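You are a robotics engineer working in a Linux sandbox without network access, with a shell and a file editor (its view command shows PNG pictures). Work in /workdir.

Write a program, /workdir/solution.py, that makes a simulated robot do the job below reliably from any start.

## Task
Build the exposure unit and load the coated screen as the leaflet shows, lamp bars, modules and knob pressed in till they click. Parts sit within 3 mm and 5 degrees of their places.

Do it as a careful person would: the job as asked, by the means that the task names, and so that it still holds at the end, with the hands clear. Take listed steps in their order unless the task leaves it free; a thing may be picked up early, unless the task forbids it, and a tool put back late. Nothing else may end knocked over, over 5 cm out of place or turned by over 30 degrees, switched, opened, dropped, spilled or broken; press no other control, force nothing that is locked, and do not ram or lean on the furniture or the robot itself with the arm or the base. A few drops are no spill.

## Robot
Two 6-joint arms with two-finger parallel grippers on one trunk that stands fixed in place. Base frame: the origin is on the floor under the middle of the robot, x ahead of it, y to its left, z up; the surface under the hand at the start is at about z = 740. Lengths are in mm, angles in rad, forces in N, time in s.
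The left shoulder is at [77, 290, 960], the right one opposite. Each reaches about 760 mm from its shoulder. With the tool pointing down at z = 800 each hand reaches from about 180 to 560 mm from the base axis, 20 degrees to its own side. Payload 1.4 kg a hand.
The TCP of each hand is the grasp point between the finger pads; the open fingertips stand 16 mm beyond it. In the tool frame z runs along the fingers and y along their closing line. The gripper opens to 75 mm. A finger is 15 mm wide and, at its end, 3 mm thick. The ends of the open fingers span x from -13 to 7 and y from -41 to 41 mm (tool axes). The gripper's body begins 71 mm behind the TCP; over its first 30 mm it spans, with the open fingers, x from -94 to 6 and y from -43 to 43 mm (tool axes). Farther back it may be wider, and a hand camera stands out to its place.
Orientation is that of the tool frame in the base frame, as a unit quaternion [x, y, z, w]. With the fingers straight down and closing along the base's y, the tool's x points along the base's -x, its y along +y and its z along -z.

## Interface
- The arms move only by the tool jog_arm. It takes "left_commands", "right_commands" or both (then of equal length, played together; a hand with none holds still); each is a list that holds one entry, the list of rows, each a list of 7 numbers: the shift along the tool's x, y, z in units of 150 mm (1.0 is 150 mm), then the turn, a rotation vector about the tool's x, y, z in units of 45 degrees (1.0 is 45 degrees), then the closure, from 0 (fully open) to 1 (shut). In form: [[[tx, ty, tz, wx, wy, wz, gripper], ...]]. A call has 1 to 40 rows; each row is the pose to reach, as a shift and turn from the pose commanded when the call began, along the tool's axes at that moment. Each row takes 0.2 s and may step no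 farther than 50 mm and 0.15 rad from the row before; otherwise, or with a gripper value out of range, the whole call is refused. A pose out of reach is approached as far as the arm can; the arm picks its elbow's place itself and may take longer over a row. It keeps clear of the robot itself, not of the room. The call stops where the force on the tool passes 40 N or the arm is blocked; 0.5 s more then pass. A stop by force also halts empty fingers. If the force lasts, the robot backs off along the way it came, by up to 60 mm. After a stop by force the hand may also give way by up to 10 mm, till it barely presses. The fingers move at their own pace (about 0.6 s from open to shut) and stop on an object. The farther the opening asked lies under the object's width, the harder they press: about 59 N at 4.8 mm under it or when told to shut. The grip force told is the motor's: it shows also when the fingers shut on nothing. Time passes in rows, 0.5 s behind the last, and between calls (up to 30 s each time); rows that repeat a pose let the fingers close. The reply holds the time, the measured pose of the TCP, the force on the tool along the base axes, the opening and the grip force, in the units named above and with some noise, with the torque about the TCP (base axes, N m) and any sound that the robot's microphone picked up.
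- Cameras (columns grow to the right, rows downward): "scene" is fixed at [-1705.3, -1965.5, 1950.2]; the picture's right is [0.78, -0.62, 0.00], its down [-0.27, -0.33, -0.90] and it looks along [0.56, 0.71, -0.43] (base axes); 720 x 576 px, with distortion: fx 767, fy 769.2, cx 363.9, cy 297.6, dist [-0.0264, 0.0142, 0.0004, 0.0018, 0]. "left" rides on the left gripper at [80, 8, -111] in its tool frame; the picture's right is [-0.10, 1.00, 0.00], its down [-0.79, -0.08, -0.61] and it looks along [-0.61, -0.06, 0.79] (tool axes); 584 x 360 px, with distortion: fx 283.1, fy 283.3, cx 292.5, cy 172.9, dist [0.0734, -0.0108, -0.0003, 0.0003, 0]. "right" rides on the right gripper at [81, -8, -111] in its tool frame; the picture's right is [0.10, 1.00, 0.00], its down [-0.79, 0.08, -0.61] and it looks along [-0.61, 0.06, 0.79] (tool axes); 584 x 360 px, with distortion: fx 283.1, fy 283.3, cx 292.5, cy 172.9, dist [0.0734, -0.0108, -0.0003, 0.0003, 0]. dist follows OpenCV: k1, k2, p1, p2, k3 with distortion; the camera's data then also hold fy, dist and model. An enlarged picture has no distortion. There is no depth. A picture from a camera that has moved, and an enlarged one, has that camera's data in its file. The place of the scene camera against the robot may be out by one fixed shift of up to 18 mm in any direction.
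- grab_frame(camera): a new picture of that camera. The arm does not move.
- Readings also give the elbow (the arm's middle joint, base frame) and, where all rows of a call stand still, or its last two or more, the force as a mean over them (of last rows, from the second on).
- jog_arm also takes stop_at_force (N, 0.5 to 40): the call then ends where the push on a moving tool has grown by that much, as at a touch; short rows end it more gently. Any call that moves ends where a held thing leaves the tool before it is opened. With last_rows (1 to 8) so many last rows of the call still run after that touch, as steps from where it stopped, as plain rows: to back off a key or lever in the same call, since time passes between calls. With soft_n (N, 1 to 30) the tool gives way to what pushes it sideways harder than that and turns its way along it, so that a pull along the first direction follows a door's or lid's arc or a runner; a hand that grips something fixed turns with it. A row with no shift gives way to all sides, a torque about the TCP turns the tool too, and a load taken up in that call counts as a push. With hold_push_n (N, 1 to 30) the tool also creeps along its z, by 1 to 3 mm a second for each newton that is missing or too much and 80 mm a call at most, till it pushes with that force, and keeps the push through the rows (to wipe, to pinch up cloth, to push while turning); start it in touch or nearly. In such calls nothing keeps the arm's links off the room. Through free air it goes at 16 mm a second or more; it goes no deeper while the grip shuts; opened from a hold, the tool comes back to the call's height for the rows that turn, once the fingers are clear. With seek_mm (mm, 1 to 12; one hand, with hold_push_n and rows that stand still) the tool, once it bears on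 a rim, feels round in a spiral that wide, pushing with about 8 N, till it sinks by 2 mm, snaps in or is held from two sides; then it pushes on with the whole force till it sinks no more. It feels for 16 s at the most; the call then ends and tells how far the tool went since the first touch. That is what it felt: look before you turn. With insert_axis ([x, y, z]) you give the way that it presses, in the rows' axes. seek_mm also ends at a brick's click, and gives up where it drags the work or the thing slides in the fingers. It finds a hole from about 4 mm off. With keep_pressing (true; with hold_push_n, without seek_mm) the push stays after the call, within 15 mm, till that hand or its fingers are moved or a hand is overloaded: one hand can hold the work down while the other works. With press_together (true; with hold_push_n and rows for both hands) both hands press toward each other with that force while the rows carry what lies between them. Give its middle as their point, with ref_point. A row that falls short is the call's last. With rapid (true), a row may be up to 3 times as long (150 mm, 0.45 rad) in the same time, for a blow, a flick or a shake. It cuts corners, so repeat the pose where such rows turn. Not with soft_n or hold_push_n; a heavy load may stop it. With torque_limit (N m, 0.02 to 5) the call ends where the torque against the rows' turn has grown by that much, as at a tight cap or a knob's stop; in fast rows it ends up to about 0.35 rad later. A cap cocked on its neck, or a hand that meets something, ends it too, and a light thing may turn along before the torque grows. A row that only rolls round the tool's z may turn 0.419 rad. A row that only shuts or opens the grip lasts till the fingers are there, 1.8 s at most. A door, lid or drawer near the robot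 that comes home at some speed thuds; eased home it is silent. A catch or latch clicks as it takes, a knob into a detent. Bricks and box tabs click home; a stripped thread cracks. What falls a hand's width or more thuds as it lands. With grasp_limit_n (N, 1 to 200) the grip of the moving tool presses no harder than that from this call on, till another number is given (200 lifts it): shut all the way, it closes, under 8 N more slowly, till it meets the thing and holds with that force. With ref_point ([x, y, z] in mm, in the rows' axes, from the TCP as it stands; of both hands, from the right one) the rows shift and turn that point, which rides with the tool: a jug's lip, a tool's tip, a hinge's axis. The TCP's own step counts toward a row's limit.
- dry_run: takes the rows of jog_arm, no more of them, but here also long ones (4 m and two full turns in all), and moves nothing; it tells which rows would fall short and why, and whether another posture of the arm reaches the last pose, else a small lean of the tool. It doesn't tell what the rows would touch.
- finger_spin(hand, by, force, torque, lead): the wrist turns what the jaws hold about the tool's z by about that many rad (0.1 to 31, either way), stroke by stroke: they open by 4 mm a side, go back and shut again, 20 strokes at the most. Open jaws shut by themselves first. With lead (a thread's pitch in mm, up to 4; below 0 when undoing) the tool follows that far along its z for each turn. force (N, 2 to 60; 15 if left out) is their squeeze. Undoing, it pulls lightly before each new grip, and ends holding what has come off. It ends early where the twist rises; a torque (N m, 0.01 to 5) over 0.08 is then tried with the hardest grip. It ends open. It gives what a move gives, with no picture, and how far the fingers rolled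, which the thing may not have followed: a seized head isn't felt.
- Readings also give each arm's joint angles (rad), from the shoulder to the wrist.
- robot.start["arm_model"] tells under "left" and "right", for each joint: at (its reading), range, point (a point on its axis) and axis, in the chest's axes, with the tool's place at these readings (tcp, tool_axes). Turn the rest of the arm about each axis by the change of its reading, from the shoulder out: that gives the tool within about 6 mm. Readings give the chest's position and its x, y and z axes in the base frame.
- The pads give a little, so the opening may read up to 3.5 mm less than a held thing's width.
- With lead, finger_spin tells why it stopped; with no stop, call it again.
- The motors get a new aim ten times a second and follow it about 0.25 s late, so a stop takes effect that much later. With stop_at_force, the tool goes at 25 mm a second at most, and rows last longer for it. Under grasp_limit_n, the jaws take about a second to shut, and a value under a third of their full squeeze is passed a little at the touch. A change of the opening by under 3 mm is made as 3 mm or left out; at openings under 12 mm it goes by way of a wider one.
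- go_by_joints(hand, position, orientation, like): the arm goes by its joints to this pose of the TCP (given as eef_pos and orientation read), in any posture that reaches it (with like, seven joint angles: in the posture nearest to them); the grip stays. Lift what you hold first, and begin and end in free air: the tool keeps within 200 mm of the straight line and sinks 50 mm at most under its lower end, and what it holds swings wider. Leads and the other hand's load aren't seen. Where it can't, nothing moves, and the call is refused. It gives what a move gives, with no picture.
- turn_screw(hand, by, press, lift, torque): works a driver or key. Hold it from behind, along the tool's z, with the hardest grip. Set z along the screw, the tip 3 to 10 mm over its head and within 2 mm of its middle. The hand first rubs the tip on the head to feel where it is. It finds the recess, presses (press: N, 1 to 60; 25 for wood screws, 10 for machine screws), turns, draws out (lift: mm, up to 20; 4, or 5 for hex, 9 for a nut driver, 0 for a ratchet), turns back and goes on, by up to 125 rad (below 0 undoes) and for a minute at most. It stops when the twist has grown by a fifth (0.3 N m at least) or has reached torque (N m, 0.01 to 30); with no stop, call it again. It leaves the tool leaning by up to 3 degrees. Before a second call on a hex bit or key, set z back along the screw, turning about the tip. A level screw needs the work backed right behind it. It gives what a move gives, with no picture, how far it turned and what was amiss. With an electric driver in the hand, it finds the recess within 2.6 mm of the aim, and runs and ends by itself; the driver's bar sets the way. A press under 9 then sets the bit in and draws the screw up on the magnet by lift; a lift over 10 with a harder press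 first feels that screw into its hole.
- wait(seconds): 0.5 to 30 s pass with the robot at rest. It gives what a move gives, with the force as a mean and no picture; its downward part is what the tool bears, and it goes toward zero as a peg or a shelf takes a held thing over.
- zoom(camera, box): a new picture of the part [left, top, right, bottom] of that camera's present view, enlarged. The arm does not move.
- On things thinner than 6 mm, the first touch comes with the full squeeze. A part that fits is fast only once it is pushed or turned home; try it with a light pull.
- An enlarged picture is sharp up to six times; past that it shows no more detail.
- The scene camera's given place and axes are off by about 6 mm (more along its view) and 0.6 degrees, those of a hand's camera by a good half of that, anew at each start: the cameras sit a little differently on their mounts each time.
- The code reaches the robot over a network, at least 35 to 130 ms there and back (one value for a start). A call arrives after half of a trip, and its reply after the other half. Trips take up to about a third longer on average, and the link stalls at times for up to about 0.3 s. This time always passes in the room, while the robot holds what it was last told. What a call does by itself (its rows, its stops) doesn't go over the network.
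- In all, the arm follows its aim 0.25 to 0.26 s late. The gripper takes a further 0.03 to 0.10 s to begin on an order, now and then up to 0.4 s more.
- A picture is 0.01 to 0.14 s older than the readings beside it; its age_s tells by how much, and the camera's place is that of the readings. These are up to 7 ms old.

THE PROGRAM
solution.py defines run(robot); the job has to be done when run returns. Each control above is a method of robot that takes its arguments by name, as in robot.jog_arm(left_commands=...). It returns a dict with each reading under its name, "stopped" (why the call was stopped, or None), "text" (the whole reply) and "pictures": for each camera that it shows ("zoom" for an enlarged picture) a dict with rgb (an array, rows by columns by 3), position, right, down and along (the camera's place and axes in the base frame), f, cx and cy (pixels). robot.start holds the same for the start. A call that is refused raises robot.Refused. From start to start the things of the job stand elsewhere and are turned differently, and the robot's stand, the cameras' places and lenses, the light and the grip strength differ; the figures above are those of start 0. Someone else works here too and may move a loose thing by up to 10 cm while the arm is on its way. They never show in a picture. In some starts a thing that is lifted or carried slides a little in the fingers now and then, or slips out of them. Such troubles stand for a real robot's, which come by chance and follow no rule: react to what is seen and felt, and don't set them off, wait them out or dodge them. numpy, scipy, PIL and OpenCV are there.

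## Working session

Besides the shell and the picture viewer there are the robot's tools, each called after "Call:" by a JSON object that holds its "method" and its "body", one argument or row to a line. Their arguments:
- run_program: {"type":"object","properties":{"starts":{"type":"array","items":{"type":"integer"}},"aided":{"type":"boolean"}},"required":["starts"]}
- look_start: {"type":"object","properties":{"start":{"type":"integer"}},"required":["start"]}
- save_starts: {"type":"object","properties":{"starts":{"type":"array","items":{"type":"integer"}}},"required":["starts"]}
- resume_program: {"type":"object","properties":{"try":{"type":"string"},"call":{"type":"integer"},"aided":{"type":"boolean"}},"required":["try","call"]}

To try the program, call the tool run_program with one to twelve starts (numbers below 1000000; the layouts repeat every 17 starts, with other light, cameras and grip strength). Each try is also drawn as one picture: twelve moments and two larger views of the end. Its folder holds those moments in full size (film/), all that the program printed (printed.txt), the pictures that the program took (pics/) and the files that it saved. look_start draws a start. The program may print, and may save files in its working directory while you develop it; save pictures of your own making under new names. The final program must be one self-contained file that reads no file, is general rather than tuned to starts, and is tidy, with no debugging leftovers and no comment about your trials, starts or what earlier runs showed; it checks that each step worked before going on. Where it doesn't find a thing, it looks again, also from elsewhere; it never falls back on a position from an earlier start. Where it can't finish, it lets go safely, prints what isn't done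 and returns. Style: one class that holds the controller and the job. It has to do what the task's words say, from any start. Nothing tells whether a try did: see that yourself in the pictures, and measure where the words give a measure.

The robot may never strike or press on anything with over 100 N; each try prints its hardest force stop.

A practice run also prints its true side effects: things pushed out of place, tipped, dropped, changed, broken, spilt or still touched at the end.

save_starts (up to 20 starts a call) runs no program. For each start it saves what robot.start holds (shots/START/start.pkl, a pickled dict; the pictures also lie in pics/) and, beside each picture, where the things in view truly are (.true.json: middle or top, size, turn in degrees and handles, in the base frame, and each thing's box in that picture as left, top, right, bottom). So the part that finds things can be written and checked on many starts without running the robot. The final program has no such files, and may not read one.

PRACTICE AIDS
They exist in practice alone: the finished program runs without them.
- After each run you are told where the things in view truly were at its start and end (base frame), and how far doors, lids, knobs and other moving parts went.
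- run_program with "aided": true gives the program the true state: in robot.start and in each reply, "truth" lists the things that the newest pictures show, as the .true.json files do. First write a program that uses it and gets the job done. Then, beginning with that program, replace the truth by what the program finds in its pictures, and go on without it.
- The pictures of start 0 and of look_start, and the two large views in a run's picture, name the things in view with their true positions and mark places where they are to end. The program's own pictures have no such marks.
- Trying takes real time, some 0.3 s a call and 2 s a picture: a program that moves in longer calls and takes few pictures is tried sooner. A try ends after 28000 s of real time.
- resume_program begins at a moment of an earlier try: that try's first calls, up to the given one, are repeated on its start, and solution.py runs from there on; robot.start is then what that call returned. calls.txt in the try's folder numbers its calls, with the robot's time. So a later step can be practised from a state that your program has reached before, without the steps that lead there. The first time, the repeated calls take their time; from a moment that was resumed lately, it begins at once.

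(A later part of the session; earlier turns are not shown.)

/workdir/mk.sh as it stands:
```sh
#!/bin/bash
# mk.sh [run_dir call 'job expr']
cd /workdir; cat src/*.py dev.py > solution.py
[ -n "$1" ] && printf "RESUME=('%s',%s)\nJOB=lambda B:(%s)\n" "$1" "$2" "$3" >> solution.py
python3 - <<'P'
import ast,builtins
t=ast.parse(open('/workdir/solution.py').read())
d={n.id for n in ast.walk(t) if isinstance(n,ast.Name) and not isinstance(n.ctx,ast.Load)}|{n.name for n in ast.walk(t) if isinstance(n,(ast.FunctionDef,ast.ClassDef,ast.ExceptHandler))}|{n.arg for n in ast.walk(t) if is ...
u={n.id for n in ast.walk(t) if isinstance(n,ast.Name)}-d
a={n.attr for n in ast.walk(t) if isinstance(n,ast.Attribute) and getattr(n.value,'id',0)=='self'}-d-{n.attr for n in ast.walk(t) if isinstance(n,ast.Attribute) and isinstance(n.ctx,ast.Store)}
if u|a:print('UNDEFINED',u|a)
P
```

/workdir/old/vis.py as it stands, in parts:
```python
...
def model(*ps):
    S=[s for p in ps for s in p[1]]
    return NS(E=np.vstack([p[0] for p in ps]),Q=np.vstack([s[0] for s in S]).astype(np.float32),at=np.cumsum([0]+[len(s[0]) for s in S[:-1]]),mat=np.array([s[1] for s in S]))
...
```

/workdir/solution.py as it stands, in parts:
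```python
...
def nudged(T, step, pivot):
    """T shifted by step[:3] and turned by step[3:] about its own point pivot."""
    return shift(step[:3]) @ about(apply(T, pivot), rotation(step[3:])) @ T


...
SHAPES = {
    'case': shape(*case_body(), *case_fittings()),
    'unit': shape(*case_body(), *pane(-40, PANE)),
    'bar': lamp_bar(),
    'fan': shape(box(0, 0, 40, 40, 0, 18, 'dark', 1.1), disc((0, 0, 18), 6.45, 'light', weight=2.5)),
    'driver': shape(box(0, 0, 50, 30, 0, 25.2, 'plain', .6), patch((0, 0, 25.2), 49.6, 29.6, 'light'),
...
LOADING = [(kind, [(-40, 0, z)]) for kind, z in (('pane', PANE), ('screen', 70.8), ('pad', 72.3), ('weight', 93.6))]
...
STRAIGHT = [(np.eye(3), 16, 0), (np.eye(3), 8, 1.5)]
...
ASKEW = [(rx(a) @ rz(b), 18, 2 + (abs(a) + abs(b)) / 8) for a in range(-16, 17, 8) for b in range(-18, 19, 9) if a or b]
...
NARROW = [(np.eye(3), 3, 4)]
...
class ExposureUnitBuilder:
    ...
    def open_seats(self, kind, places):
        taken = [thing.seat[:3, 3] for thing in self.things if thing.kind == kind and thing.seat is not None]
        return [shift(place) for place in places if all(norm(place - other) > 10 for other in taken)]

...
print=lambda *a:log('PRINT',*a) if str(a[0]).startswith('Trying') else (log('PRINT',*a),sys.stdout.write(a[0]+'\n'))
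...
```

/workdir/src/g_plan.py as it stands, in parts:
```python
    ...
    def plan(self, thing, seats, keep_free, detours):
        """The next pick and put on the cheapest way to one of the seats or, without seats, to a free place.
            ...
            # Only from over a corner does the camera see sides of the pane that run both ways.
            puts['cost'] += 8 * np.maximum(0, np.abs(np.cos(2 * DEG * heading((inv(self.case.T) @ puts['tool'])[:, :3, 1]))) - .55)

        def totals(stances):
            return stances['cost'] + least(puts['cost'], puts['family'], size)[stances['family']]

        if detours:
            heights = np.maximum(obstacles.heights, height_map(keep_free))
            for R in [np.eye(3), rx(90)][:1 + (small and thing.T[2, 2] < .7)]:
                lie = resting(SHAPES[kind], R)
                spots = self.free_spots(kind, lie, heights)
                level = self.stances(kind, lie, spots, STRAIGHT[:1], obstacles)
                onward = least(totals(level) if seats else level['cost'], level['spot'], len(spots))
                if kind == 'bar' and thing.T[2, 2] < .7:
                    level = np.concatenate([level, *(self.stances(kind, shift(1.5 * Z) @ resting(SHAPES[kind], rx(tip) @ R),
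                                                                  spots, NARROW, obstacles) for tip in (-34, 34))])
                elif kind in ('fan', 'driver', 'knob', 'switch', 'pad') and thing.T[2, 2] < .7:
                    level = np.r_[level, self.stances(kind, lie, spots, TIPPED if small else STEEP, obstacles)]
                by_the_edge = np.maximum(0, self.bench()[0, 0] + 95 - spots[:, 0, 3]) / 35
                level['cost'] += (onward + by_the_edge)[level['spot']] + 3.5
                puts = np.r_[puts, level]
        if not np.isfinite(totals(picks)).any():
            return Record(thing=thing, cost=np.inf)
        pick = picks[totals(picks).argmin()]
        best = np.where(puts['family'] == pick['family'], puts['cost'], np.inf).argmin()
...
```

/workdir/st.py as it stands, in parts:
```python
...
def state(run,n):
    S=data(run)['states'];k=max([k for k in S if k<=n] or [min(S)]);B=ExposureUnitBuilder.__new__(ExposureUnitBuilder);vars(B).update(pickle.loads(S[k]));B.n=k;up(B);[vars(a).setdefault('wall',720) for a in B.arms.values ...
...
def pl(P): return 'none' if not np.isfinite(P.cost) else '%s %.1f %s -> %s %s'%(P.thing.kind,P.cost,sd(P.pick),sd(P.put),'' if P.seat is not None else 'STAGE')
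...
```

View /workdir/m.png

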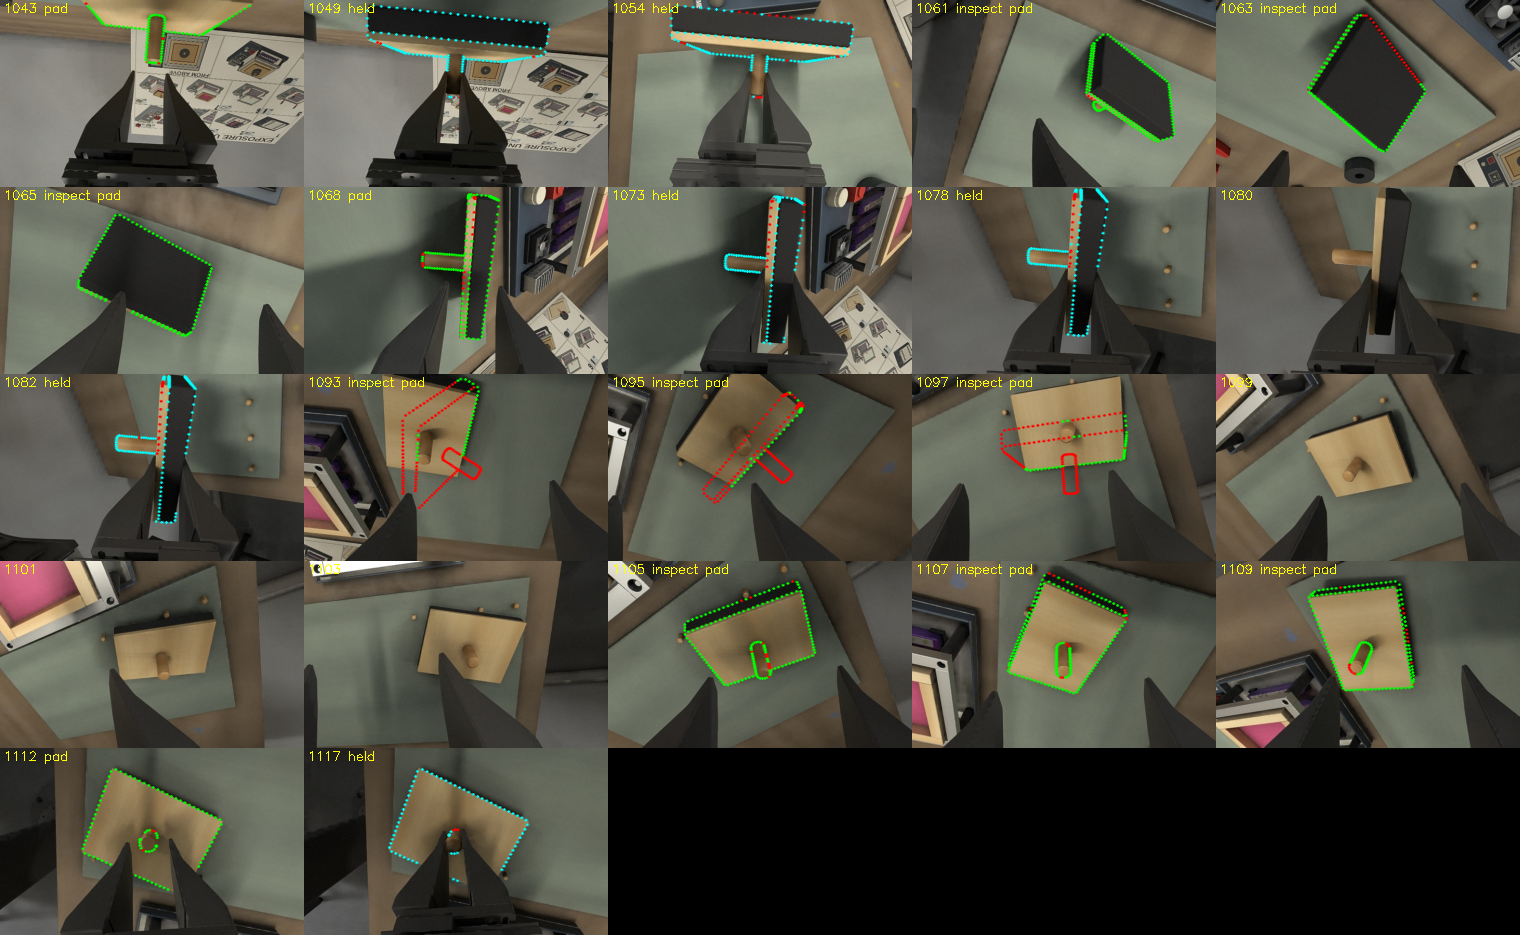

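```bash
cd /workdir && ./mk.sh && cat src/*.py > solution.py && mkdir -p old/v059 && cp src/*.py old/v059/ && cp solution.py old/solution_059.py && python3 -c "import ast;ast.parse(open('solution.py').read())" && wc solution.py && awk 'length>132' solution.py | cut -c1-170; grep -n "pickle\|open(\|truth\|DEV\b" solution.py; diff old/solution_051.py solution.py | grep -c '^[<>]'
```

```text
  2042  13769 111366 solution.py
            guesses += [nudged(T, step, model.centre) for step in self.chance.normal(0, [2] * 3 + [6 / norm(model.size)] * 3, (5, 6))]
        leans = STRAIGHT + ASKEW * int(norm(SHAPES[kind].size) < 66 or kind == 'pad' and thing.T[2, 2] < .7) + NARROW * (self.setbacks > 4)
65
```

```bash
cd /workdir && python3 - <<'E'
def sub(p,a,b):
    s=open(p).read();assert a in s,a;open(p,'w').write(s.replace(a,b))
sub('src/e_find.py',"""            guesses += [nudged(T, step, model.centre) for step in self.chance.normal(0, [2] * 3 + [6 / norm(model.size)] * 3, (5, 6))]
""","""            guesses += [nudged(T, step, model.centre)
                        for step in self.chance.normal(0, [2] * 3 + [6 / norm(model.size)] * 3, (5, 6))]
""")
sub('src/g_plan.py',"""        leans = STRAIGHT + ASKEW * int(norm(SHAPES[kind].size) < 66 or kind == 'pad' and thing.T[2, 2] < .7) + NARROW * (self.setbacks > 4)
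""","""        overturned = thing.T[2, 2] < .7
        leans = STRAIGHT + ASKEW * int(norm(SHAPES[kind].size) < 66 or kind == 'pad' and overturned) + NARROW * (self.setbacks > 4)
""")
sub('src/g_plan.py',"[:1 + (small and thing.T[2, 2] < .7)]","[:1 + (small and overturned)]")
sub('src/g_plan.py',"if kind == 'bar' and thing.T[2, 2] < .7:","if kind == 'bar' and overturned:")
sub('src/g_plan.py',"'switch', 'pad') and thing.T[2, 2] < .7:","'switch', 'pad') and overturned:")
E
./mk.sh && cat src/*.py > solution.py && cp src/*.py old/v059/ && cp solution.py old/solution_059.py && diff old/solution_051.py solution.py; cat > t27.py <<'E'
from st import *
B=state('053_start431',1039);pad=[t for t in B.things if t.kind=='pad'][0]
print(pl(B.plan(pad,B.open_seats(*LOADING[2]),(),True)))
E
python3 t27.py
```

```text
319a320
> PAD_PLATE = 10.35 * Z
427c428,429
<     'pad': traits([PLY, BLACK, WHITE], 180, 17, across('any', 14.5, 48), weight=.7),
---
>     'pad': traits([PLY, BLACK, WHITE], 180, 17,
>                   [*across('any', 14.5, 48), ('z', 20.7, PAD_PLATE + 48 * X), ('z', 20.7, PAD_PLATE + 33 * Y)], weight=.7),
460c462
< def turnovers(model):
---
> def turnovers(kind):
462,463c464,466
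<     turns = [rx(90), rx(-90), rx(180), ry(90), ry(-90)]
<     return [about(model.centre, R) for R in turns if np.abs(np.abs(R @ model.size) - model.size).max() < 6]
---
>     model, turns = SHAPES[kind], [rx(90), rx(-90), rx(180), ry(90), ry(-90)]
>     middle = PAD_PLATE if kind == 'pad' else model.centre
>     return [about(middle, R) for R in turns if np.abs(np.abs(R @ model.size) - model.size).max() < 6]
744a748
> STEEP = [(rx(a), 16, abs(a) / 16) for a in (-54, -42, 42, 54)]
760a765,767
>     if kind == 'pad':
>         # It is taken by the handle from above or, when it has fallen over, by an edge from outside.
>         rows = [row for row in rows if row[0][:3, 2] @ unit(apply(row[0], PADS) - PAD_PLATE) < -.45]
1079,1080c1086,1088
<             guesses = [T @ over for over in turnovers(model)]
<             guesses += [nudged(T, step, model.centre) for step in self.chance.normal(0, [2] * 3 + [6 / norm(model.size)] * 3, (5, 6))]
---
>             guesses = [T @ over for over in turnovers(kind)]
>             guesses += [nudged(T, step, model.centre)
>                         for step in self.chance.normal(0, [2] * 3 + [6 / norm(model.size)] * 3, (5, 6))]
1194c1202,1204
<         """Goes to joint angles through free air; away from both ends it stays above anything that may stand loose."""
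---
>         """Goes to joint angles through free air; away from both ends it stays above anything that may stand loose.
> 
>         While the places of all parts are known, a load is carried low, so that it would not fall far."""
1195a1206
>         floor = TABLE + (18 if arm.held and not any(map(self.missing, PARTS)) else 62)
1201,1202c1212,1213
<         for first, last in sorted(np.ndindex(7, 7), key=sum):
<             stops = [arm.aim, *(raised(q, 24 * k) for q, k in ((arm.aim, first), (goal, last)) if k), goal]
---
>         for first, last in sorted(np.ndindex(10, 10), key=sum):
>             stops = [arm.aim, *(raised(q, 16 * k) for q, k in ((arm.aim, first), (goal, last)) if k), goal]
1211c1222
<                            np.where(away < 35, 99, points[..., 2].min(1) - TABLE - 62)], axis=0)
---
>                            np.where(away < 35, 99, points[..., 2].min(1) - floor)], axis=0)
1422c1433
<             if leans is TIPPED:
---
>             if leans is TIPPED or leans is STEEP:
1466c1477,1478
<         leans = STRAIGHT + ASKEW * int(norm(SHAPES[kind].size) < 66) + NARROW * (self.setbacks > 4)
---
>         overturned = thing.T[2, 2] < .7
>         leans = STRAIGHT + ASKEW * int(norm(SHAPES[kind].size) < 66 or kind == 'pad' and overturned) + NARROW * (self.setbacks > 4)
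1487c1499
<             for R in [np.eye(3), rx(90)][:1 + (small and thing.T[2, 2] < .7)]:
---
>             for R in [np.eye(3), rx(90)][:1 + (small and overturned)]:
1492c1504
<                 if kind == 'bar' and thing.T[2, 2] < .7:
---
>                 if kind == 'bar' and overturned:
1495,1497c1507,1510
<                 elif small and kind != 'post' and thing.T[2, 2] < .7:
<                     level = np.r_[level, self.stances(kind, lie, spots, TIPPED, obstacles)]
<                 level['cost'] += onward[level['spot']] + 3.5
---
>                 elif kind in ('fan', 'driver', 'knob', 'switch', 'pad') and overturned:
>                     level = np.r_[level, self.stances(kind, lie, spots, TIPPED if small else STEEP, obstacles)]
>                 by_the_edge = np.maximum(0, self.bench()[0, 0] + 95 - spots[:, 0, 3]) / 35
>                 level['cost'] += (onward + by_the_edge)[level['spot']] + 3.5
1626c1639
<         return found.T if found.score > (.5 if grounded else .65) else arm.grasp
---
>         return found.T if found.score > (.5 if grounded else .65 if model.size[0] > 60 else .85) else arm.grasp
1734a1748,1759
>     def sink(self, arm, goal):
>         """Lowers a part onto its pins by stages; tells whether it followed all the way."""
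>         height = np.inf
>         while True:
>             before, height = height, (inv(goal) @ self.place_of(arm.held))[2, 3]
>             if height < 8:
>                 self.land(arm, -(max(height, 0) + 1.5) * Z)
>                 return True
>             if height > before - 2:
>                 return False
>             self.step(arm, -7 * Z, 2.5)
> 
1760,1766c1785
<             elif height >= mouth:
<                 ray = arm.eye[:3, 3] - arm.grasp[:3, 3]
<                 ray /= max(.4 * norm(ray), tool_pose(arm, arm.q)[2, :3] @ ray)
<                 arm.grasp = shift(np.clip(part.entry - .5 - height, -3, 3) * ray * (SHAPES[thing.kind].size[1] < 45)) @ arm.grasp
<             elif not self.loading:
<                 return self.land(arm, -(max(height, 0) + 1.5) * Z)
<             elif self.lower(arm, middle):
---
>             elif height < mouth and (self.lower(arm, middle) if self.loading else self.sink(arm, goal)):
1767a1787,1790
>             elif SHAPES[thing.kind].size[1] < 45:
>                 ray, height = arm.eye[:3, 3] - arm.grasp[:3, 3], (inv(goal) @ self.place_of(thing))[2, 3]
>                 ray /= max(.4 * norm(ray), tool_pose(arm, arm.q)[2, :3] @ ray)
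>                 arm.grasp = shift(np.clip(part.entry - .5 - height, -3, 3) * ray) @ arm.grasp
pad 14.6 r@[ 612 -274  805] t30 ask0 m16 -> r@[503  36 868] t30 ask0 m8 
```

Call:
{"method": "run_program", "body": {
  "starts": [500,501,502,503,504,505,506,507,508,509,510,511],
  "aided": false
}}

```text
start 500: the program ran to its end; ended at 1722 s after 1039 calls; force stops 0; side effects: none; picture: runs/059_start500/film.png
truly, at the start (base frame, mm): exposure unit case middle [512.0, 195.0, 759.0], turned -89.0 degrees; corner post middle [441.0, 435.0, 780.0], turned -135.0 degrees; corner post middle [413.0, 383.0, 771.0], turned -3.0 degrees; corner post middle [315.0, 558.0, 771.0], turned 59.0 degrees; corner post middle [350.0, 387.0, 771.0], turned 136.0 degrees; framed glass pane middle [615.0, 583.0, 755.0], turned 81.0 degrees; coated screen middle [412.0, 574.0, 758.0], turned -91.0 degrees; pressure pad middle [615.0, -58.0, 780.0], turned -74.0 degrees; ring weight middle [691.0, -196.0, 757.0], turned 65.0 degrees; lamp bar middle [535.0, -40.0, 757.0], turned -90.0 degrees; lamp bar middle [491.0, -40.0, 757.0], turned -90.0 degrees; lamp bar middle [447.0, -40.0, 757.0], turned -90.0 degrees; lamp bar middle [354.0, 25.0, 757.0], turned 118.0 degrees; lamp driver middle [543.0, -191.0, 764.0], turned 28.0 degrees; cooling fan middle [368.0, -81.0, 758.0], turned 44.0 degrees; switch module middle [328.0, -182.0, 760.0], turned 133.0 degrees
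truly, at the end (base frame, mm): exposure unit case middle [484.0, 195.0, 759.0], turned -89.0 degrees; corner post middle [555.0, 150.0, 783.0], turned 147.0 degrees; corner post middle [409.0, 319.0, 783.0], turned -100.0 degrees; corner post middle [413.0, 147.0, 783.0], turned 13.0 degrees; corner post middle [552.0, 323.0, 783.0], turned 103.0 degrees; framed glass pane middle [481.0, 235.0, 813.0], turned 91.0 degrees; coated screen middle [482.0, 235.0, 819.0], turned -89.0 degrees; pressure pad middle [483.0, 235.0, 843.0], turned 91.0 degrees; ring weight middle [482.0, 235.0, 845.0], turned -153.0 degrees; lamp bar middle [501.0, 235.0, 760.0], turned 91.0 degrees; lamp bar middle [465.0, 234.0, 760.0], turned 91.0 degrees; lamp bar middle [429.0, 234.0, 760.0], turned -89.0 degrees; lamp bar middle [537.0, 236.0, 760.0], turned -88.0 degrees; lamp driver middle [554.0, 96.0, 781.0], turned 91.0 degrees; cooling fan middle [498.0, 95.0, 775.0], turned -88.0 degrees; switch module middle [423.0, 111.0, 778.0], turned -89.0 degrees
The unit is built and the screen is loaded.

start 501: the program ran to its end; ended at 1524 s after 919 calls; force stops 0; side effects: none; picture: runs/059_start501/film.png
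truly, at the start (base frame, mm): exposure unit case middle [500.0, 50.0, 759.0], turned -90.0 degrees; corner post middle [349.0, 205.0, 771.0], turned 64.0 degrees; corner post middle [386.0, 268.0, 780.0], turned -143.0 degrees; corner post middle [461.0, 211.0, 771.0], turned 88.0 degrees; corner post middle [563.0, 290.0, 780.0], turned 106.0 degrees; framed glass pane middle [606.0, 419.0, 755.0], turned -15.0 degrees; coated screen middle [397.0, 435.0, 758.0], turned 72.0 degrees; pressure pad middle [621.0, -219.0, 780.0], turned -93.0 degrees; ring weight middle [387.0, -366.0, 760.0], turned -171.0 degrees; lamp bar middle [537.0, -215.0, 757.0], turned -93.0 degrees; lamp bar middle [493.0, -213.0, 757.0], turned -93.0 degrees; lamp bar middle [449.0, -211.0, 757.0], turned -93.0 degrees; lamp bar middle [341.0, -194.0, 757.0], turned -89.0 degrees; lamp driver middle [401.0, -240.0, 764.0], turned -103.0 degrees; cooling fan middle [662.0, -371.0, 758.0], turned -147.0 degrees; switch module middle [517.0, -350.0, 760.0], turned -155.0 degrees
truly, at the end (base frame, mm): exposure unit case middle [473.0, 58.0, 759.0], turned -90.0 degrees; corner post middle [401.0, 184.0, 783.0], turned -20.0 degrees; corner post middle [544.0, 185.0, 783.0], turned 147.0 degrees; corner post middle [402.0, 12.0, 783.0], turned 6.0 degrees; corner post middle [544.0, 12.0, 783.0], turned -74.0 degrees; framed glass pane middle [472.0, 99.0, 813.0], turned -89.0 degrees; coated screen middle [471.0, 98.0, 819.0], turned -89.0 degrees; pressure pad middle [473.0, 98.0, 843.0], turned -89.0 degrees; ring weight middle [472.0, 99.0, 845.0], turned 60.0 degrees; lamp bar middle [527.0, 98.0, 760.0], turned -90.0 degrees; lamp bar middle [419.0, 98.0, 760.0], turned -90.0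 degrees; lamp bar middle [491.0, 98.0, 760.0], turned -90.0 degrees; lamp bar middle [455.0, 98.0, 760.0], turned -90.0 degrees; lamp driver middle [541.0, -42.0, 781.0], turned -89.0 degrees; cooling fan middle [485.0, -42.0, 775.0], turned 0.0 degrees; switch module middle [411.0, -24.0, 778.0], turned 0.0 degrees
The unit is built and the screen is loaded.

start 502: the program ran to its end; ended at 1727 s after 1107 calls; force stops 0; side effects: none; picture: runs/059_start502/film.png
truly, at the start (base frame, mm): exposure unit case middle [509.0, 236.0, 759.0], turned 0.0 degrees; corner post middle [594.0, 378.0, 780.0], turned -70.0 degrees; corner post middle [334.0, 266.0, 771.0], turned -17.0 degrees; corner post middle [409.0, 344.0, 767.0], turned -125.0 degrees; framed glass pane middle [617.0, 578.0, 755.0], turned -41.0 degrees; coated screen middle [378.0, 532.0, 758.0], turned -116.0 degrees; pressure pad middle [617.0, -51.0, 780.0], turned -89.0 degrees; ring weight middle [622.0, -223.0, 760.0], turned 101.0 degrees; lamp bar middle [532.0, -54.0, 757.0], turned -89.0 degrees; lamp bar middle [490.0, -65.0, 757.0], turned 85.0 degrees; lamp bar middle [444.0, -56.0, 757.0], turned -89.0 degrees; lamp bar middle [400.0, -57.0, 757.0], turned -89.0 degrees; lamp driver middle [460.0, -166.0, 764.0], turned 147.0 degrees; cooling fan middle [330.0, -22.0, 758.0], turned 13.0 degrees; switch module middle [443.0, -231.0, 760.0], turned 138.0 degrees; timer knob middle [363.0, -186.0, 758.0], turned -110.0 degrees
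truly, at the end (base frame, mm): exposure unit case middle [479.0, 235.0, 759.0], turned 0.0 degrees; corner post middle [526.0, 306.0, 783.0], turned 30.0 degrees; corner post middle [354.0, 307.0, 783.0], turned 13.0 degrees; corner post middle [353.0, 165.0, 783.0], turned -51.0 degrees; framed glass pane middle [439.0, 235.0, 813.0], turned 179.0 degrees; coated screen middle [440.0, 235.0, 819.0], turned 180.0 degrees; pressure pad middle [440.0, 235.0, 843.0], turned 0.0 degrees; ring weight middle [440.0, 235.0, 845.0], turned -154.0 degrees; lamp bar middle [440.0, 289.0, 760.0], turned 180.0 degrees; lamp bar middle [439.0, 253.0, 760.0], turned 180.0 degrees; lamp bar middle [439.0, 217.0, 760.0], turned 0.0 degrees; lamp bar middle [439.0, 181.0, 760.0], turned 0.0 degrees; lamp driver middle [580.0, 302.0, 781.0], turned 180.0 degrees; cooling fan middle [579.0, 246.0, 775.0], turned 90.0 degrees; switch module middle [561.0, 173.0, 778.0], turned 90.0 degrees; timer knob middle [601.0, 172.0, 776.0], turned 67.0 degrees
Trying again, as the bar is no longer where it was.
Trying again, as the left arm was stopped (stopped in row 5 (left hand): the held thing left the tool; the commanded pose is now the measured one).
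The unit is built and the screen is loaded.

start 503: the program ran to its end; ended at 1478 s after 877 calls; force stops 1, the hardest at 42 N; side effects: none; picture: runs/059_start503/film.png
truly, at the start (base frame, mm): exposure unit case middle [477.0, 25.0, 759.0], turned 0.0 degrees; corner post middle [573.0, 222.0, 780.0], turned 34.0 degrees; corner post middle [345.0, 280.0, 780.0], turned -109.0 degrees; corner post middle [279.0, 182.0, 748.0], turned -1.0 degrees; corner post middle [264.0, 408.0, 771.0], turned 73.0 degrees; framed glass pane middle [567.0, 406.0, 755.0], turned 149.0 degrees; coated screen middle [355.0, 380.0, 758.0], turned -90.0 degrees; pressure pad middle [576.0, -204.0, 780.0], turned -90.0 degrees; ring weight middle [554.0, -314.0, 760.0], turned 1.0 degrees; lamp bar middle [491.0, -205.0, 757.0], turned -90.0 degrees; lamp bar middle [443.0, -176.0, 757.0], turned -77.0 degrees; lamp bar middle [403.0, -205.0, 757.0], turned -90.0 degrees; lamp bar middle [359.0, -205.0, 757.0], turned -90.0 degrees; lamp driver middle [289.0, -352.0, 764.0], turned -104.0 degrees; cooling fan middle [577.0, -382.0, 758.0], turned 52.0 degrees; switch module middle [616.0, -291.0, 760.0], turned -74.0 degrees
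truly, at the end (base frame, mm): exposure unit case middle [447.0, 26.0, 759.0], turned 0.0 degrees; corner post middle [493.0, -46.0, 783.0], turned 145.0 degrees; corner post middle [322.0, 97.0, 783.0], turned 13.0 degrees; corner post middle [494.0, 96.0, 783.0], turned -140.0 degrees; corner post middle [321.0, -45.0, 783.0], turned 104.0 degrees; framed glass pane middle [408.0, 25.0, 813.0], turned 180.0 degrees; coated screen middle [407.0, 25.0, 819.0], turned -1.0 degrees; pressure pad middle [408.0, 25.0, 843.0], turned -1.0 degrees; ring weight middle [407.0, 26.0, 845.0], turned -111.0 degrees; lamp bar middle [408.0, 80.0, 760.0], turned 0.0 degrees; lamp bar middle [407.0, -28.0, 760.0], turned 180.0 degrees; lamp bar middle [408.0, 44.0, 760.0], turned 180.0 degrees; lamp bar middle [407.0, 8.0, 760.0], turned 180.0 degrees; lamp driver middle [548.0, 93.0, 781.0], turned 180.0 degrees; cooling fan middle [547.0, 37.0, 775.0], turned 0.0 degrees; switch module middle [529.0, -37.0, 778.0], turned -88.0 degrees
Trying again, as the right arm was stopped (stopped in row 2 (right hand): the force on the tool passed its limit at 42 N (the readings are from after the stop); the commanded pose is now the measured one).
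The unit is built and the screen is loaded.

start 504: the program ran to its end; ended at 1658 s after 1010 calls; force stops 0; side effects: none; picture: runs/059_start504/film.png
truly, at the start (base frame, mm): exposure unit case middle [567.0, 105.0, 759.0], turned -88.0 degrees; corner post middle [453.0, 320.0, 780.0], turned -74.0 degrees; corner post middle [393.0, 269.0, 771.0], turned -54.0 degrees; corner post middle [334.0, 417.0, 780.0], turned 66.0 degrees; corner post middle [338.0, 372.0, 780.0], turned 92.0 degrees; framed glass pane middle [602.0, 517.0, 755.0], turned 44.0 degrees; coated screen middle [378.0, 533.0, 758.0], turned 97.0 degrees; pressure pad middle [605.0, -144.0, 780.0], turned -87.0 degrees; ring weight middle [575.0, -330.0, 759.0], turned 76.0 degrees; lamp bar middle [520.0, -149.0, 757.0], turned -87.0 degrees; lamp bar middle [340.0, -58.0, 754.0], turned -90.0 degrees; lamp bar middle [432.0, -154.0, 757.0], turned -87.0 degrees; lamp bar middle [388.0, -157.0, 757.0], turned -87.0 degrees; lamp driver middle [328.0, -321.0, 764.0], turned -167.0 degrees; cooling fan middle [497.0, -282.0, 758.0], turned 3.0 degrees; switch module middle [468.0, -330.0, 760.0], turned 58.0 degrees
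truly, at the end (base frame, mm): exposure unit case middle [540.0, 105.0, 759.0], turned -86.0 degrees; corner post middle [460.0, 226.0, 783.0], turned 151.0 degrees; corner post middle [614.0, 64.0, 783.0], turned 77.0 degrees; corner post middle [602.0, 236.0, 783.0], turned -52.0 degrees; corner post middle [472.0, 54.0, 783.0], turned -30.0 degrees; framed glass pane middle [538.0, 144.0, 813.0], turned -86.0 degrees; coated screen middle [538.0, 145.0, 819.0], turned -86.0 degrees; pressure pad middle [538.0, 145.0, 843.0], turned -85.0 degrees; ring weight middle [538.0, 144.0, 845.0], turned 155.0 degrees; lamp bar middle [591.0, 149.0, 760.0], turned 94.0 degrees; lamp bar middle [483.0, 141.0, 760.0], turned -86.0 degrees; lamp bar middle [519.0, 144.0, 760.0], turned -86.0 degrees; lamp bar middle [555.0, 146.0, 760.0], turned 94.0 degrees; lamp driver middle [615.0, 10.0, 781.0], turned -86.0 degrees; cooling fan middle [559.0, 6.0, 775.0], turned 4.0 degrees; red peg middle [370.0, -478.0, 748.0], turned 10.0 degrees
Trying again, as the bar is no longer where it was.
The unit is built and the screen is loaded.

start 505: the program ran to its end; ended at 1317 s after 777 calls; force stops 0; side effects: none; picture: runs/059_start505/film.png
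truly, at the start (base frame, mm): exposure unit case middle [356.0, -1.0, 759.0], turned -100.0 degrees; corner post middle [266.0, 345.0, 771.0], turned -157.0 degrees; corner post middle [421.0, 192.0, 780.0], turned 3.0 degrees; corner post middle [262.0, 278.0, 771.0], turned -123.0 degrees; corner post middle [326.0, 208.0, 780.0], turned -120.0 degrees; framed glass pane middle [548.0, 351.0, 755.0], turned 62.0 degrees; coated screen middle [355.0, 330.0, 758.0], turned -90.0 degrees; pressure pad middle [570.0, -240.0, 780.0], turned -90.0 degrees; ring weight middle [571.0, -409.0, 760.0], turned -159.0 degrees; lamp bar middle [314.0, -287.0, 757.0], turned -92.0 degrees; lamp bar middle [441.0, -240.0, 757.0], turned -90.0 degrees; lamp bar middle [397.0, -240.0, 757.0], turned -90.0 degrees; lamp bar middle [353.0, -240.0, 757.0], turned -90.0 degrees; lamp driver middle [417.0, -434.0, 761.0], turned -44.0 degrees; cooling fan middle [390.0, -354.0, 758.0], turned 90.0 degrees; switch module middle [286.0, -388.0, 760.0], turned 5.0 degrees
truly, at the end (base frame, mm): exposure unit case middle [356.0, -1.0, 759.0], turned -100.0 degrees; corner post middle [307.0, 136.0, 783.0], turned 4.0 degrees; corner post middle [448.0, 111.0, 783.0], turned 16.0 degrees; corner post middle [418.0, -58.0, 783.0], turned -28.0 degrees; corner post middle [278.0, -34.0, 783.0], turned -168.0 degrees; framed glass pane middle [363.0, 38.0, 813.0], turned -100.0 degrees; coated screen middle [363.0, 38.0, 819.0], turned -100.0 degrees; pressure pad middle [363.0, 38.0, 843.0], turned 80.0 degrees; ring weight middle [363.0, 39.0, 845.0], turned -98.0 degrees; lamp bar middle [381.0, 35.0, 760.0], turned -100.0 degrees; lamp bar middle [416.0, 29.0, 760.0], turned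 -100.0 degrees; lamp bar middle [345.0, 41.0, 760.0], turned -100.0 degrees; lamp bar middle [310.0, 48.0, 760.0], turned -100.0 degrees; lamp driver middle [406.0, -111.0, 781.0], turned 80.0 degrees; cooling fan middle [351.0, -102.0, 775.0], turned 170.0 degrees; switch module middle [281.0, -71.0, 778.0], turned -10.0 degrees
The unit is built and the screen is loaded.

start 506: the program ran to its end; ended at 1472 s after 873 calls; force stops 0; side effects: none; picture: runs/059_start506/film.png
truly, at the start (base frame, mm): exposure unit case middle [425.0, 42.0, 759.0], turned 20.0 degrees; corner post middle [345.0, 178.0, 748.0], turned -4.0 degrees; corner post middle [593.0, 216.0, 780.0], turned -119.0 degrees; corner post middle [493.0, 210.0, 780.0], turned -88.0 degrees; corner post middle [393.0, 322.0, 780.0], turned -15.0 degrees; framed glass pane middle [584.0, 410.0, 755.0], turned -141.0 degrees; coated screen middle [352.0, 463.0, 758.0], turned 179.0 degrees; pressure pad middle [626.0, -263.0, 779.0], turned 175.0 degrees; ring weight middle [610.0, -378.0, 758.0], turned 168.0 degrees; lamp bar middle [528.0, -236.0, 757.0], turned -83.0 degrees; lamp bar middle [437.0, -201.0, 757.0], turned -96.0 degrees; lamp bar middle [393.0, -196.0, 757.0], turned -96.0 degrees; lamp bar middle [414.0, -320.0, 757.0], turned -178.0 degrees; lamp driver middle [306.0, -316.0, 764.0], turned -115.0 degrees; cooling fan middle [403.0, -373.0, 758.0], turned 167.0 degrees; switch module middle [339.0, -401.0, 752.0], turned -16.0 degrees
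truly, at the end (base frame, mm): exposure unit case middle [426.0, 42.0, 759.0], turned 20.0 degrees; corner post middle [493.0, -9.0, 783.0], turned -31.0 degrees; corner post middle [444.0, 124.0, 783.0], turned 87.0 degrees; corner post middle [283.0, 65.0, 783.0], turned 26.0 degrees; corner post middle [332.0, -68.0, 783.0], turned 122.0 degrees; framed glass pane middle [389.0, 27.0, 813.0], turned -160.0 degrees; coated screen middle [388.0, 27.0, 819.0], turned -159.0 degrees; pressure pad middle [388.0, 27.0, 843.0], turned -159.0 degrees; ring weight middle [388.0, 27.0, 845.0], turned -1.0 degrees; lamp bar middle [394.0, 11.0, 760.0], turned 21.0 degrees; lamp bar middle [369.0, 78.0, 760.0], turned -160.0 degrees; lamp bar middle [382.0, 45.0, 760.0], turned -160.0 degrees; lamp bar middle [407.0, -23.0, 760.0], turned -159.0 degrees; lamp driver middle [496.0, 140.0, 781.0], turned -160.0 degrees; cooling fan middle [515.0, 88.0, 775.0], turned 110.0 degrees; switch module middle [524.0, 12.0, 778.0], turned 110.0 degrees
The unit is built and the screen is loaded.

start 507: the program ran to its end; ended at 1564 s after 973 calls; force stops 0; side effects: none; picture: runs/059_start507/film.png
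truly, at the start (base frame, mm): exposure unit case middle [500.0, 0.0, 759.0], turned -90.0 degrees; corner post middle [588.0, 147.0, 770.0], turned -169.0 degrees; corner post middle [690.0, 251.0, 771.0], turned 101.0 degrees; corner post middle [356.0, 274.0, 780.0], turned -17.0 degrees; corner post middle [475.0, 147.0, 771.0], turned 147.0 degrees; framed glass pane middle [635.0, 374.0, 755.0], turned 10.0 degrees; coated screen middle [397.0, 406.0, 758.0], turned 6.0 degrees; pressure pad middle [620.0, -240.0, 780.0], turned -90.0 degrees; ring weight middle [620.0, -370.0, 760.0], turned -90.0 degrees; lamp bar middle [359.0, -225.0, 757.0], turned -85.0 degrees; lamp bar middle [490.0, -203.0, 757.0], turned -148.0 degrees; lamp bar middle [521.0, -418.0, 757.0], turned -177.0 degrees; lamp bar middle [403.0, -240.0, 757.0], turned -90.0 degrees; lamp driver middle [537.0, -354.0, 764.0], turned 133.0 degrees; cooling fan middle [689.0, -377.0, 755.0], turned -115.0 degrees; switch module middle [422.0, -351.0, 760.0], turned 145.0 degrees
truly, at the end (base frame, mm): exposure unit case middle [476.0, 8.0, 759.0], turned -88.0 degrees; corner post middle [548.0, -36.0, 783.0], turned -60.0 degrees; corner post middle [407.0, -41.0, 783.0], turned -97.0 degrees; corner post middle [400.0, 131.0, 783.0], turned 37.0 degrees; corner post middle [543.0, 136.0, 783.0], turned 133.0 degrees; framed glass pane middle [475.0, 47.0, 813.0], turned -88.0 degrees; coated screen middle [473.0, 48.0, 819.0], turned -88.0 degrees; pressure pad middle [474.0, 48.0, 843.0], turned -88.0 degrees; ring weight middle [475.0, 49.0, 845.0], turned -42.0 degrees; lamp bar middle [420.0, 46.0, 760.0], turned -88.0 degrees; lamp bar middle [492.0, 48.0, 760.0], turned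 -88.0 degrees; lamp bar middle [528.0, 49.0, 760.0], turned -88.0 degrees; lamp bar middle [456.0, 47.0, 760.0], turned -88.0 degrees; lamp driver middle [547.0, -90.0, 781.0], turned 92.0 degrees; cooling fan middle [491.0, -92.0, 775.0], turned 2.0 degrees; switch module middle [416.0, -77.0, 778.0], turned -178.0 degrees
The unit is built and the screen is loaded.

start 508: the program ran to its end; ended at 1484 s after 899 calls; force stops 0; side effects: none; picture: runs/059_start508/film.png
truly, at the start (base frame, mm): exposure unit case middle [488.0, 47.0, 759.0], turned 90.0 degrees; corner post middle [319.0, 213.0, 771.0], turned 151.0 degrees; corner post middle [525.0, 238.0, 780.0], turned -114.0 degrees; corner post middle [491.0, 288.0, 780.0], turned -56.0 degrees; corner post middle [425.0, 294.0, 780.0], turned -31.0 degrees; framed glass pane middle [582.0, 428.0, 755.0], turned 132.0 degrees; coated screen middle [353.0, 408.0, 758.0], turned -94.0 degrees; pressure pad middle [567.0, -191.0, 780.0], turned -87.0 degrees; ring weight middle [637.0, -306.0, 758.0], turned -31.0 degrees; lamp bar middle [482.0, -195.0, 757.0], turned -87.0 degrees; lamp bar middle [420.0, -220.0, 757.0], turned 54.0 degrees; lamp bar middle [301.0, -139.0, 757.0], turned 110.0 degrees; lamp bar middle [350.0, -201.0, 757.0], turned -87.0 degrees; lamp driver middle [508.0, -297.0, 764.0], turned 22.0 degrees; cooling fan middle [388.0, -308.0, 758.0], turned -168.0 degrees; switch module middle [293.0, -321.0, 760.0], turned -96.0 degrees
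truly, at the end (base frame, mm): exposure unit case middle [460.0, 44.0, 759.0], turned 91.0 degrees; corner post middle [390.0, -83.0, 783.0], turned -138.0 degrees; corner post middle [389.0, 89.0, 783.0], turned -133.0 degrees; corner post middle [530.0, 91.0, 783.0], turned -2.0 degrees; corner post middle [532.0, -82.0, 783.0], turned 102.0 degrees; framed glass pane middle [461.0, 3.0, 813.0], turned 90.0 degrees; coated screen middle [461.0, 4.0, 819.0], turned 91.0 degrees; pressure pad middle [461.0, 4.0, 843.0], turned 91.0 degrees; ring weight middle [460.0, 5.0, 845.0], turned -161.0 degrees; lamp bar middle [442.0, 4.0, 760.0], turned 91.0 degrees; lamp bar middle [514.0, 4.0, 760.0], turned 91.0 degrees; lamp bar middle [406.0, 3.0, 760.0], turned 91.0 degrees; lamp bar middle [478.0, 4.0, 760.0], turned 91.0 degrees; lamp driver middle [391.0, 143.0, 781.0], turned 91.0 degrees; cooling fan middle [447.0, 144.0, 775.0], turned 91.0 degrees; switch module middle [521.0, 127.0, 778.0], turned 91.0 degrees
The unit is built and the screen is loaded.

start 509: the program ran to its end; ended at 1648 s after 1074 calls; force stops 0; side effects: none; picture: runs/059_start509/film.png
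truly, at the start (base frame, mm): exposure unit case middle [542.0, 5.0, 759.0], turned -86.0 degrees; corner post middle [500.0, 268.0, 780.0], turned 70.0 degrees; corner post middle [419.0, 209.0, 780.0], turned -71.0 degrees; corner post middle [488.0, 229.0, 780.0], turned -56.0 degrees; corner post middle [542.0, 285.0, 780.0], turned 87.0 degrees; framed glass pane middle [615.0, 401.0, 755.0], turned -11.0 degrees; coated screen middle [398.0, 394.0, 758.0], turned 166.0 degrees; pressure pad middle [605.0, -235.0, 780.0], turned -89.0 degrees; ring weight middle [449.0, -384.0, 760.0], turned -53.0 degrees; lamp bar middle [520.0, -237.0, 757.0], turned -89.0 degrees; lamp bar middle [476.0, -238.0, 757.0], turned -89.0 degrees; lamp bar middle [432.0, -238.0, 757.0], turned -89.0 degrees; lamp bar middle [333.0, -210.0, 757.0], turned -130.0 degrees; lamp driver middle [561.0, -345.0, 764.0], turned 44.0 degrees; cooling fan middle [684.0, -422.0, 753.0], turned -49.0 degrees; switch module middle [579.0, -439.0, 752.0], turned 169.0 degrees
truly, at the end (base frame, mm): exposure unit case middle [514.0, 15.0, 759.0], turned -85.0 degrees; corner post middle [589.0, -24.0, 783.0], turned 59.0 degrees; corner post middle [572.0, 147.0, 783.0], turned 50.0 degrees; corner post middle [431.0, 133.0, 783.0], turned 17.0 degrees; corner post middle [448.0, -38.0, 783.0], turned -149.0 degrees; framed glass pane middle [510.0, 54.0, 813.0], turned -85.0 degrees; coated screen middle [508.0, 55.0, 819.0], turned 95.0 degrees; pressure pad middle [509.0, 55.0, 843.0], turned -85.0 degrees; ring weight middle [510.0, 56.0, 845.0], turned -130.0 degrees; lamp bar middle [492.0, 53.0, 760.0], turned -84.0 degrees; lamp bar middle [456.0, 49.0, 760.0], turned -84.0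 degrees; lamp driver middle [591.0, -78.0, 781.0], turned 96.0 degrees; cooling fan middle [535.0, -84.0, 775.0], turned -174.0 degrees; switch module middle [460.0, -73.0, 778.0], turned 6.0 degrees; timer knob middle [464.0, -113.0, 776.0], turned 139.0 degrees; red peg middle [370.0, -500.0, 748.0], turned -20.0 degrees
The unit is built and the screen is loaded.

start 510: the program ran to its end; ended at 1880 s after 1164 calls; force stops 0; side effects: none; picture: runs/059_start510/film.png
truly, at the start (base frame, mm): exposure unit case middle [464.0, 43.0, 759.0], turned -92.0 degrees; corner post middle [509.0, 194.0, 767.0], turned 175.0 degrees; corner post middle [381.0, 253.0, 780.0], turned -90.0 degrees; corner post middle [298.0, 181.0, 748.0], turned -171.0 degrees; corner post middle [290.0, 234.0, 780.0], turned -90.0 degrees; framed glass pane middle [592.0, 409.0, 755.0], turned -39.0 degrees; coated screen middle [349.0, 394.0, 758.0], turned -135.0 degrees; pressure pad middle [570.0, -190.0, 780.0], turned -90.0 degrees; ring weight middle [418.0, -314.0, 760.0], turned -16.0 degrees; lamp bar middle [485.0, -190.0, 757.0], turned -90.0 degrees; lamp bar middle [441.0, -190.0, 757.0], turned -90.0 degrees; lamp bar middle [397.0, -190.0, 757.0], turned -90.0 degrees; lamp bar middle [302.0, -247.0, 757.0], turned 179.0 degrees; lamp driver middle [637.0, -384.0, 758.0], turned -149.0 degrees; cooling fan middle [266.0, -359.0, 756.0], turned -161.0 degrees; switch module middle [520.0, -347.0, 760.0], turned -56.0 degrees
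truly, at the end (base frame, mm): exposure unit case middle [440.0, 49.0, 759.0], turned -91.0 degrees; corner post middle [512.0, 175.0, 783.0], turned -57.0 degrees; corner post middle [369.0, 4.0, 783.0], turned -156.0 degrees; corner post middle [510.0, 3.0, 783.0], turned 11.0 degrees; corner post middle [370.0, 176.0, 783.0], turned 147.0 degrees; framed glass pane middle [441.0, 89.0, 813.0], turned -90.0 degrees; coated screen middle [441.0, 89.0, 819.0], turned 90.0 degrees; pressure pad middle [441.0, 90.0, 843.0], turned -90.0 degrees; ring weight middle [440.0, 91.0, 845.0], turned 42.0 degrees; lamp bar middle [423.0, 90.0, 760.0], turned -90.0 degrees; lamp bar middle [495.0, 89.0, 760.0], turned -91.0 degrees; lamp bar middle [459.0, 89.0, 760.0], turned -91.0 degrees; lamp bar middle [387.0, 90.0, 760.0], turned -91.0 degrees; lamp driver middle [507.0, -51.0, 781.0], turned -91.0 degrees; cooling fan middle [451.0, -51.0, 775.0], turned -91.0 degrees; switch module middle [377.0, -32.0, 778.0], turned -91.0 degrees
The unit is built and the screen is loaded.

start 511: the program ran to its end; ended at 1562 s after 954 calls; force stops 0; side effects: none; picture: runs/059_start511/film.png
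truly, at the start (base frame, mm): exposure unit case middle [533.0, 40.0, 759.0], turned -92.0 degrees; corner post middle [368.0, 211.0, 771.0], turned -28.0 degrees; corner post middle [290.0, 237.0, 780.0], turned -17.0 degrees; corner post middle [482.0, 241.0, 780.0], turned 17.0 degrees; corner post middle [415.0, 195.0, 748.0], turned 6.0 degrees; framed glass pane middle [552.0, 382.0, 755.0], turned 7.0 degrees; coated screen middle [363.0, 396.0, 758.0], turned -84.0 degrees; pressure pad middle [570.0, -190.0, 780.0], turned -90.0 degrees; ring weight middle [624.0, -380.0, 757.0], turned -143.0 degrees; lamp bar middle [485.0, -190.0, 757.0], turned -90.0 degrees; lamp bar middle [319.0, -135.0, 757.0], turned -32.0 degrees; lamp bar middle [369.0, -311.0, 757.0], turned 180.0 degrees; lamp bar middle [422.0, -398.0, 747.0], turned -10.0 degrees; lamp driver middle [498.0, -306.0, 764.0], turned 47.0 degrees; cooling fan middle [343.0, -261.0, 758.0], turned -174.0 degrees; switch module middle [445.0, -191.0, 760.0], turned -173.0 degrees
truly, at the end (base frame, mm): exposure unit case middle [506.0, 42.0, 759.0], turned -91.0 degrees; corner post middle [434.0, -3.0, 783.0], turned 77.0 degrees; corner post middle [436.0, 169.0, 783.0], turned -60.0 degrees; corner post middle [578.0, 167.0, 783.0], turned 115.0 degrees; corner post middle [576.0, -5.0, 783.0], turned 67.0 degrees; framed glass pane middle [506.0, 83.0, 813.0], turned -91.0 degrees; coated screen middle [507.0, 82.0, 819.0], turned 89.0 degrees; pressure pad middle [506.0, 83.0, 843.0], turned 89.0 degrees; ring weight middle [507.0, 83.0, 845.0], turned -112.0 degrees; lamp bar middle [488.0, 82.0, 760.0], turned 90.0 degrees; lamp bar middle [524.0, 82.0, 760.0], turned 89.0 degrees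; lamp bar middle [452.0, 82.0, 760.0], turned -90.0 degrees; lamp driver middle [573.0, -59.0, 781.0], turned 89.0 degrees; cooling fan middle [517.0, -58.0, 775.0], turned 89.0 degrees; switch module middle [443.0, -40.0, 778.0], turned 90.0 degrees; timer knob middle [442.0, -80.0, 776.0], turned -90.0 degrees
Trying again, as the left arm was stopped (out of reach).
The unit is built and the screen is loaded.
```

```bash
cd /workdir; cat last.py prepane.py; python3 last.py 059 500,501,502,503,504,505 m1.png; python3 last.py 059 506,507,508,509,510,511 m2.png; python3 prepane.py 059 500,501,502,503,504,505,506,507,508,509,510,511; ls -la m*.png
```

```text
import sys,glob,cv2,numpy as np
run=sys.argv[1]; starts=sys.argv[2].split(','); rows=[]
for s in starts:
    fs=sorted(glob.glob(f'runs/{run}_start{s}/pics/*zoom.png'),key=lambda f:int(f.split('/')[-1].split('_')[0]))[-3:]
    ims=[cv2.resize(cv2.imread(f),(520,320),interpolation=cv2.INTER_AREA) for f in fs]
    cv2.putText(ims[0],s,(5,22),0,.8,(0,255,255),2); rows.append(np.hstack(ims))
cv2.imwrite(sys.argv[3],np.vstack(rows))
"""picks, per run, the late picture with most purple bar pixels (before the screen goes on)"""
import sys,glob,cv2,numpy as np
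run=sys.argv[1]; ims=[]
for s in sys.argv[2].split(','):
    fs=sorted(glob.glob(f'runs/{run}_start{s}/pics/*zoom.png'),key=lambda f:int(f.split('/')[-1].split('_')[0]))
    best=(-1,None)
    for f in fs[int(len(fs)*.6):int(len(fs)*.92)]:
        im=cv2.imread(f); h=cv2.cvtColor(im,cv2.COLOR_BGR2HSV)
        p=((h[...,0]>122)&(h[...,0]<142)&(h[...,1]>90)).sum(); r=(((h[...,0]<5)|(h[...,0]>176))&(h[...,1]>140)&(h[...,2]>100)).sum()
        pink=((h[...,0]>155)&(h[...,0]<175)&(h[...,1]>120)).sum()
        sc=min(p,6000)*(150<r<4000)*(pink<300)+int(f.split('/')[-1].split('_')[0])*8*(p>1500)*(150<r<4000)*(pink<300)
        if sc>best[0]: best=(sc,f)
    im=cv2.resize(cv2.imread(best[1]),(520,320),interpolation=cv2.INTER_AREA); cv2.putText(im,s+' '+best[1].split('/')[-1][:4],(5,22),0,.7,(0,255,255),2); ims.append(im)
while len(ims)%3: ims.append(ims[0]*0)
cv2.imwrite('m.png',np.vstack([np.hstack(ims[k:k+3]) for k in range(0,len(ims),3)]))
-rw-r--r-- 1 agent agent 2917220 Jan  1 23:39 m.png
-rw-r--r-- 1 agent agent 4437892 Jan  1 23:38 m1.png
-rw-r--r-- 1 agent agent 4600869 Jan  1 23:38 m2.png
-rw-r--r-- 1 agent agent 2951970 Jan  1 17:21 m3.png
```

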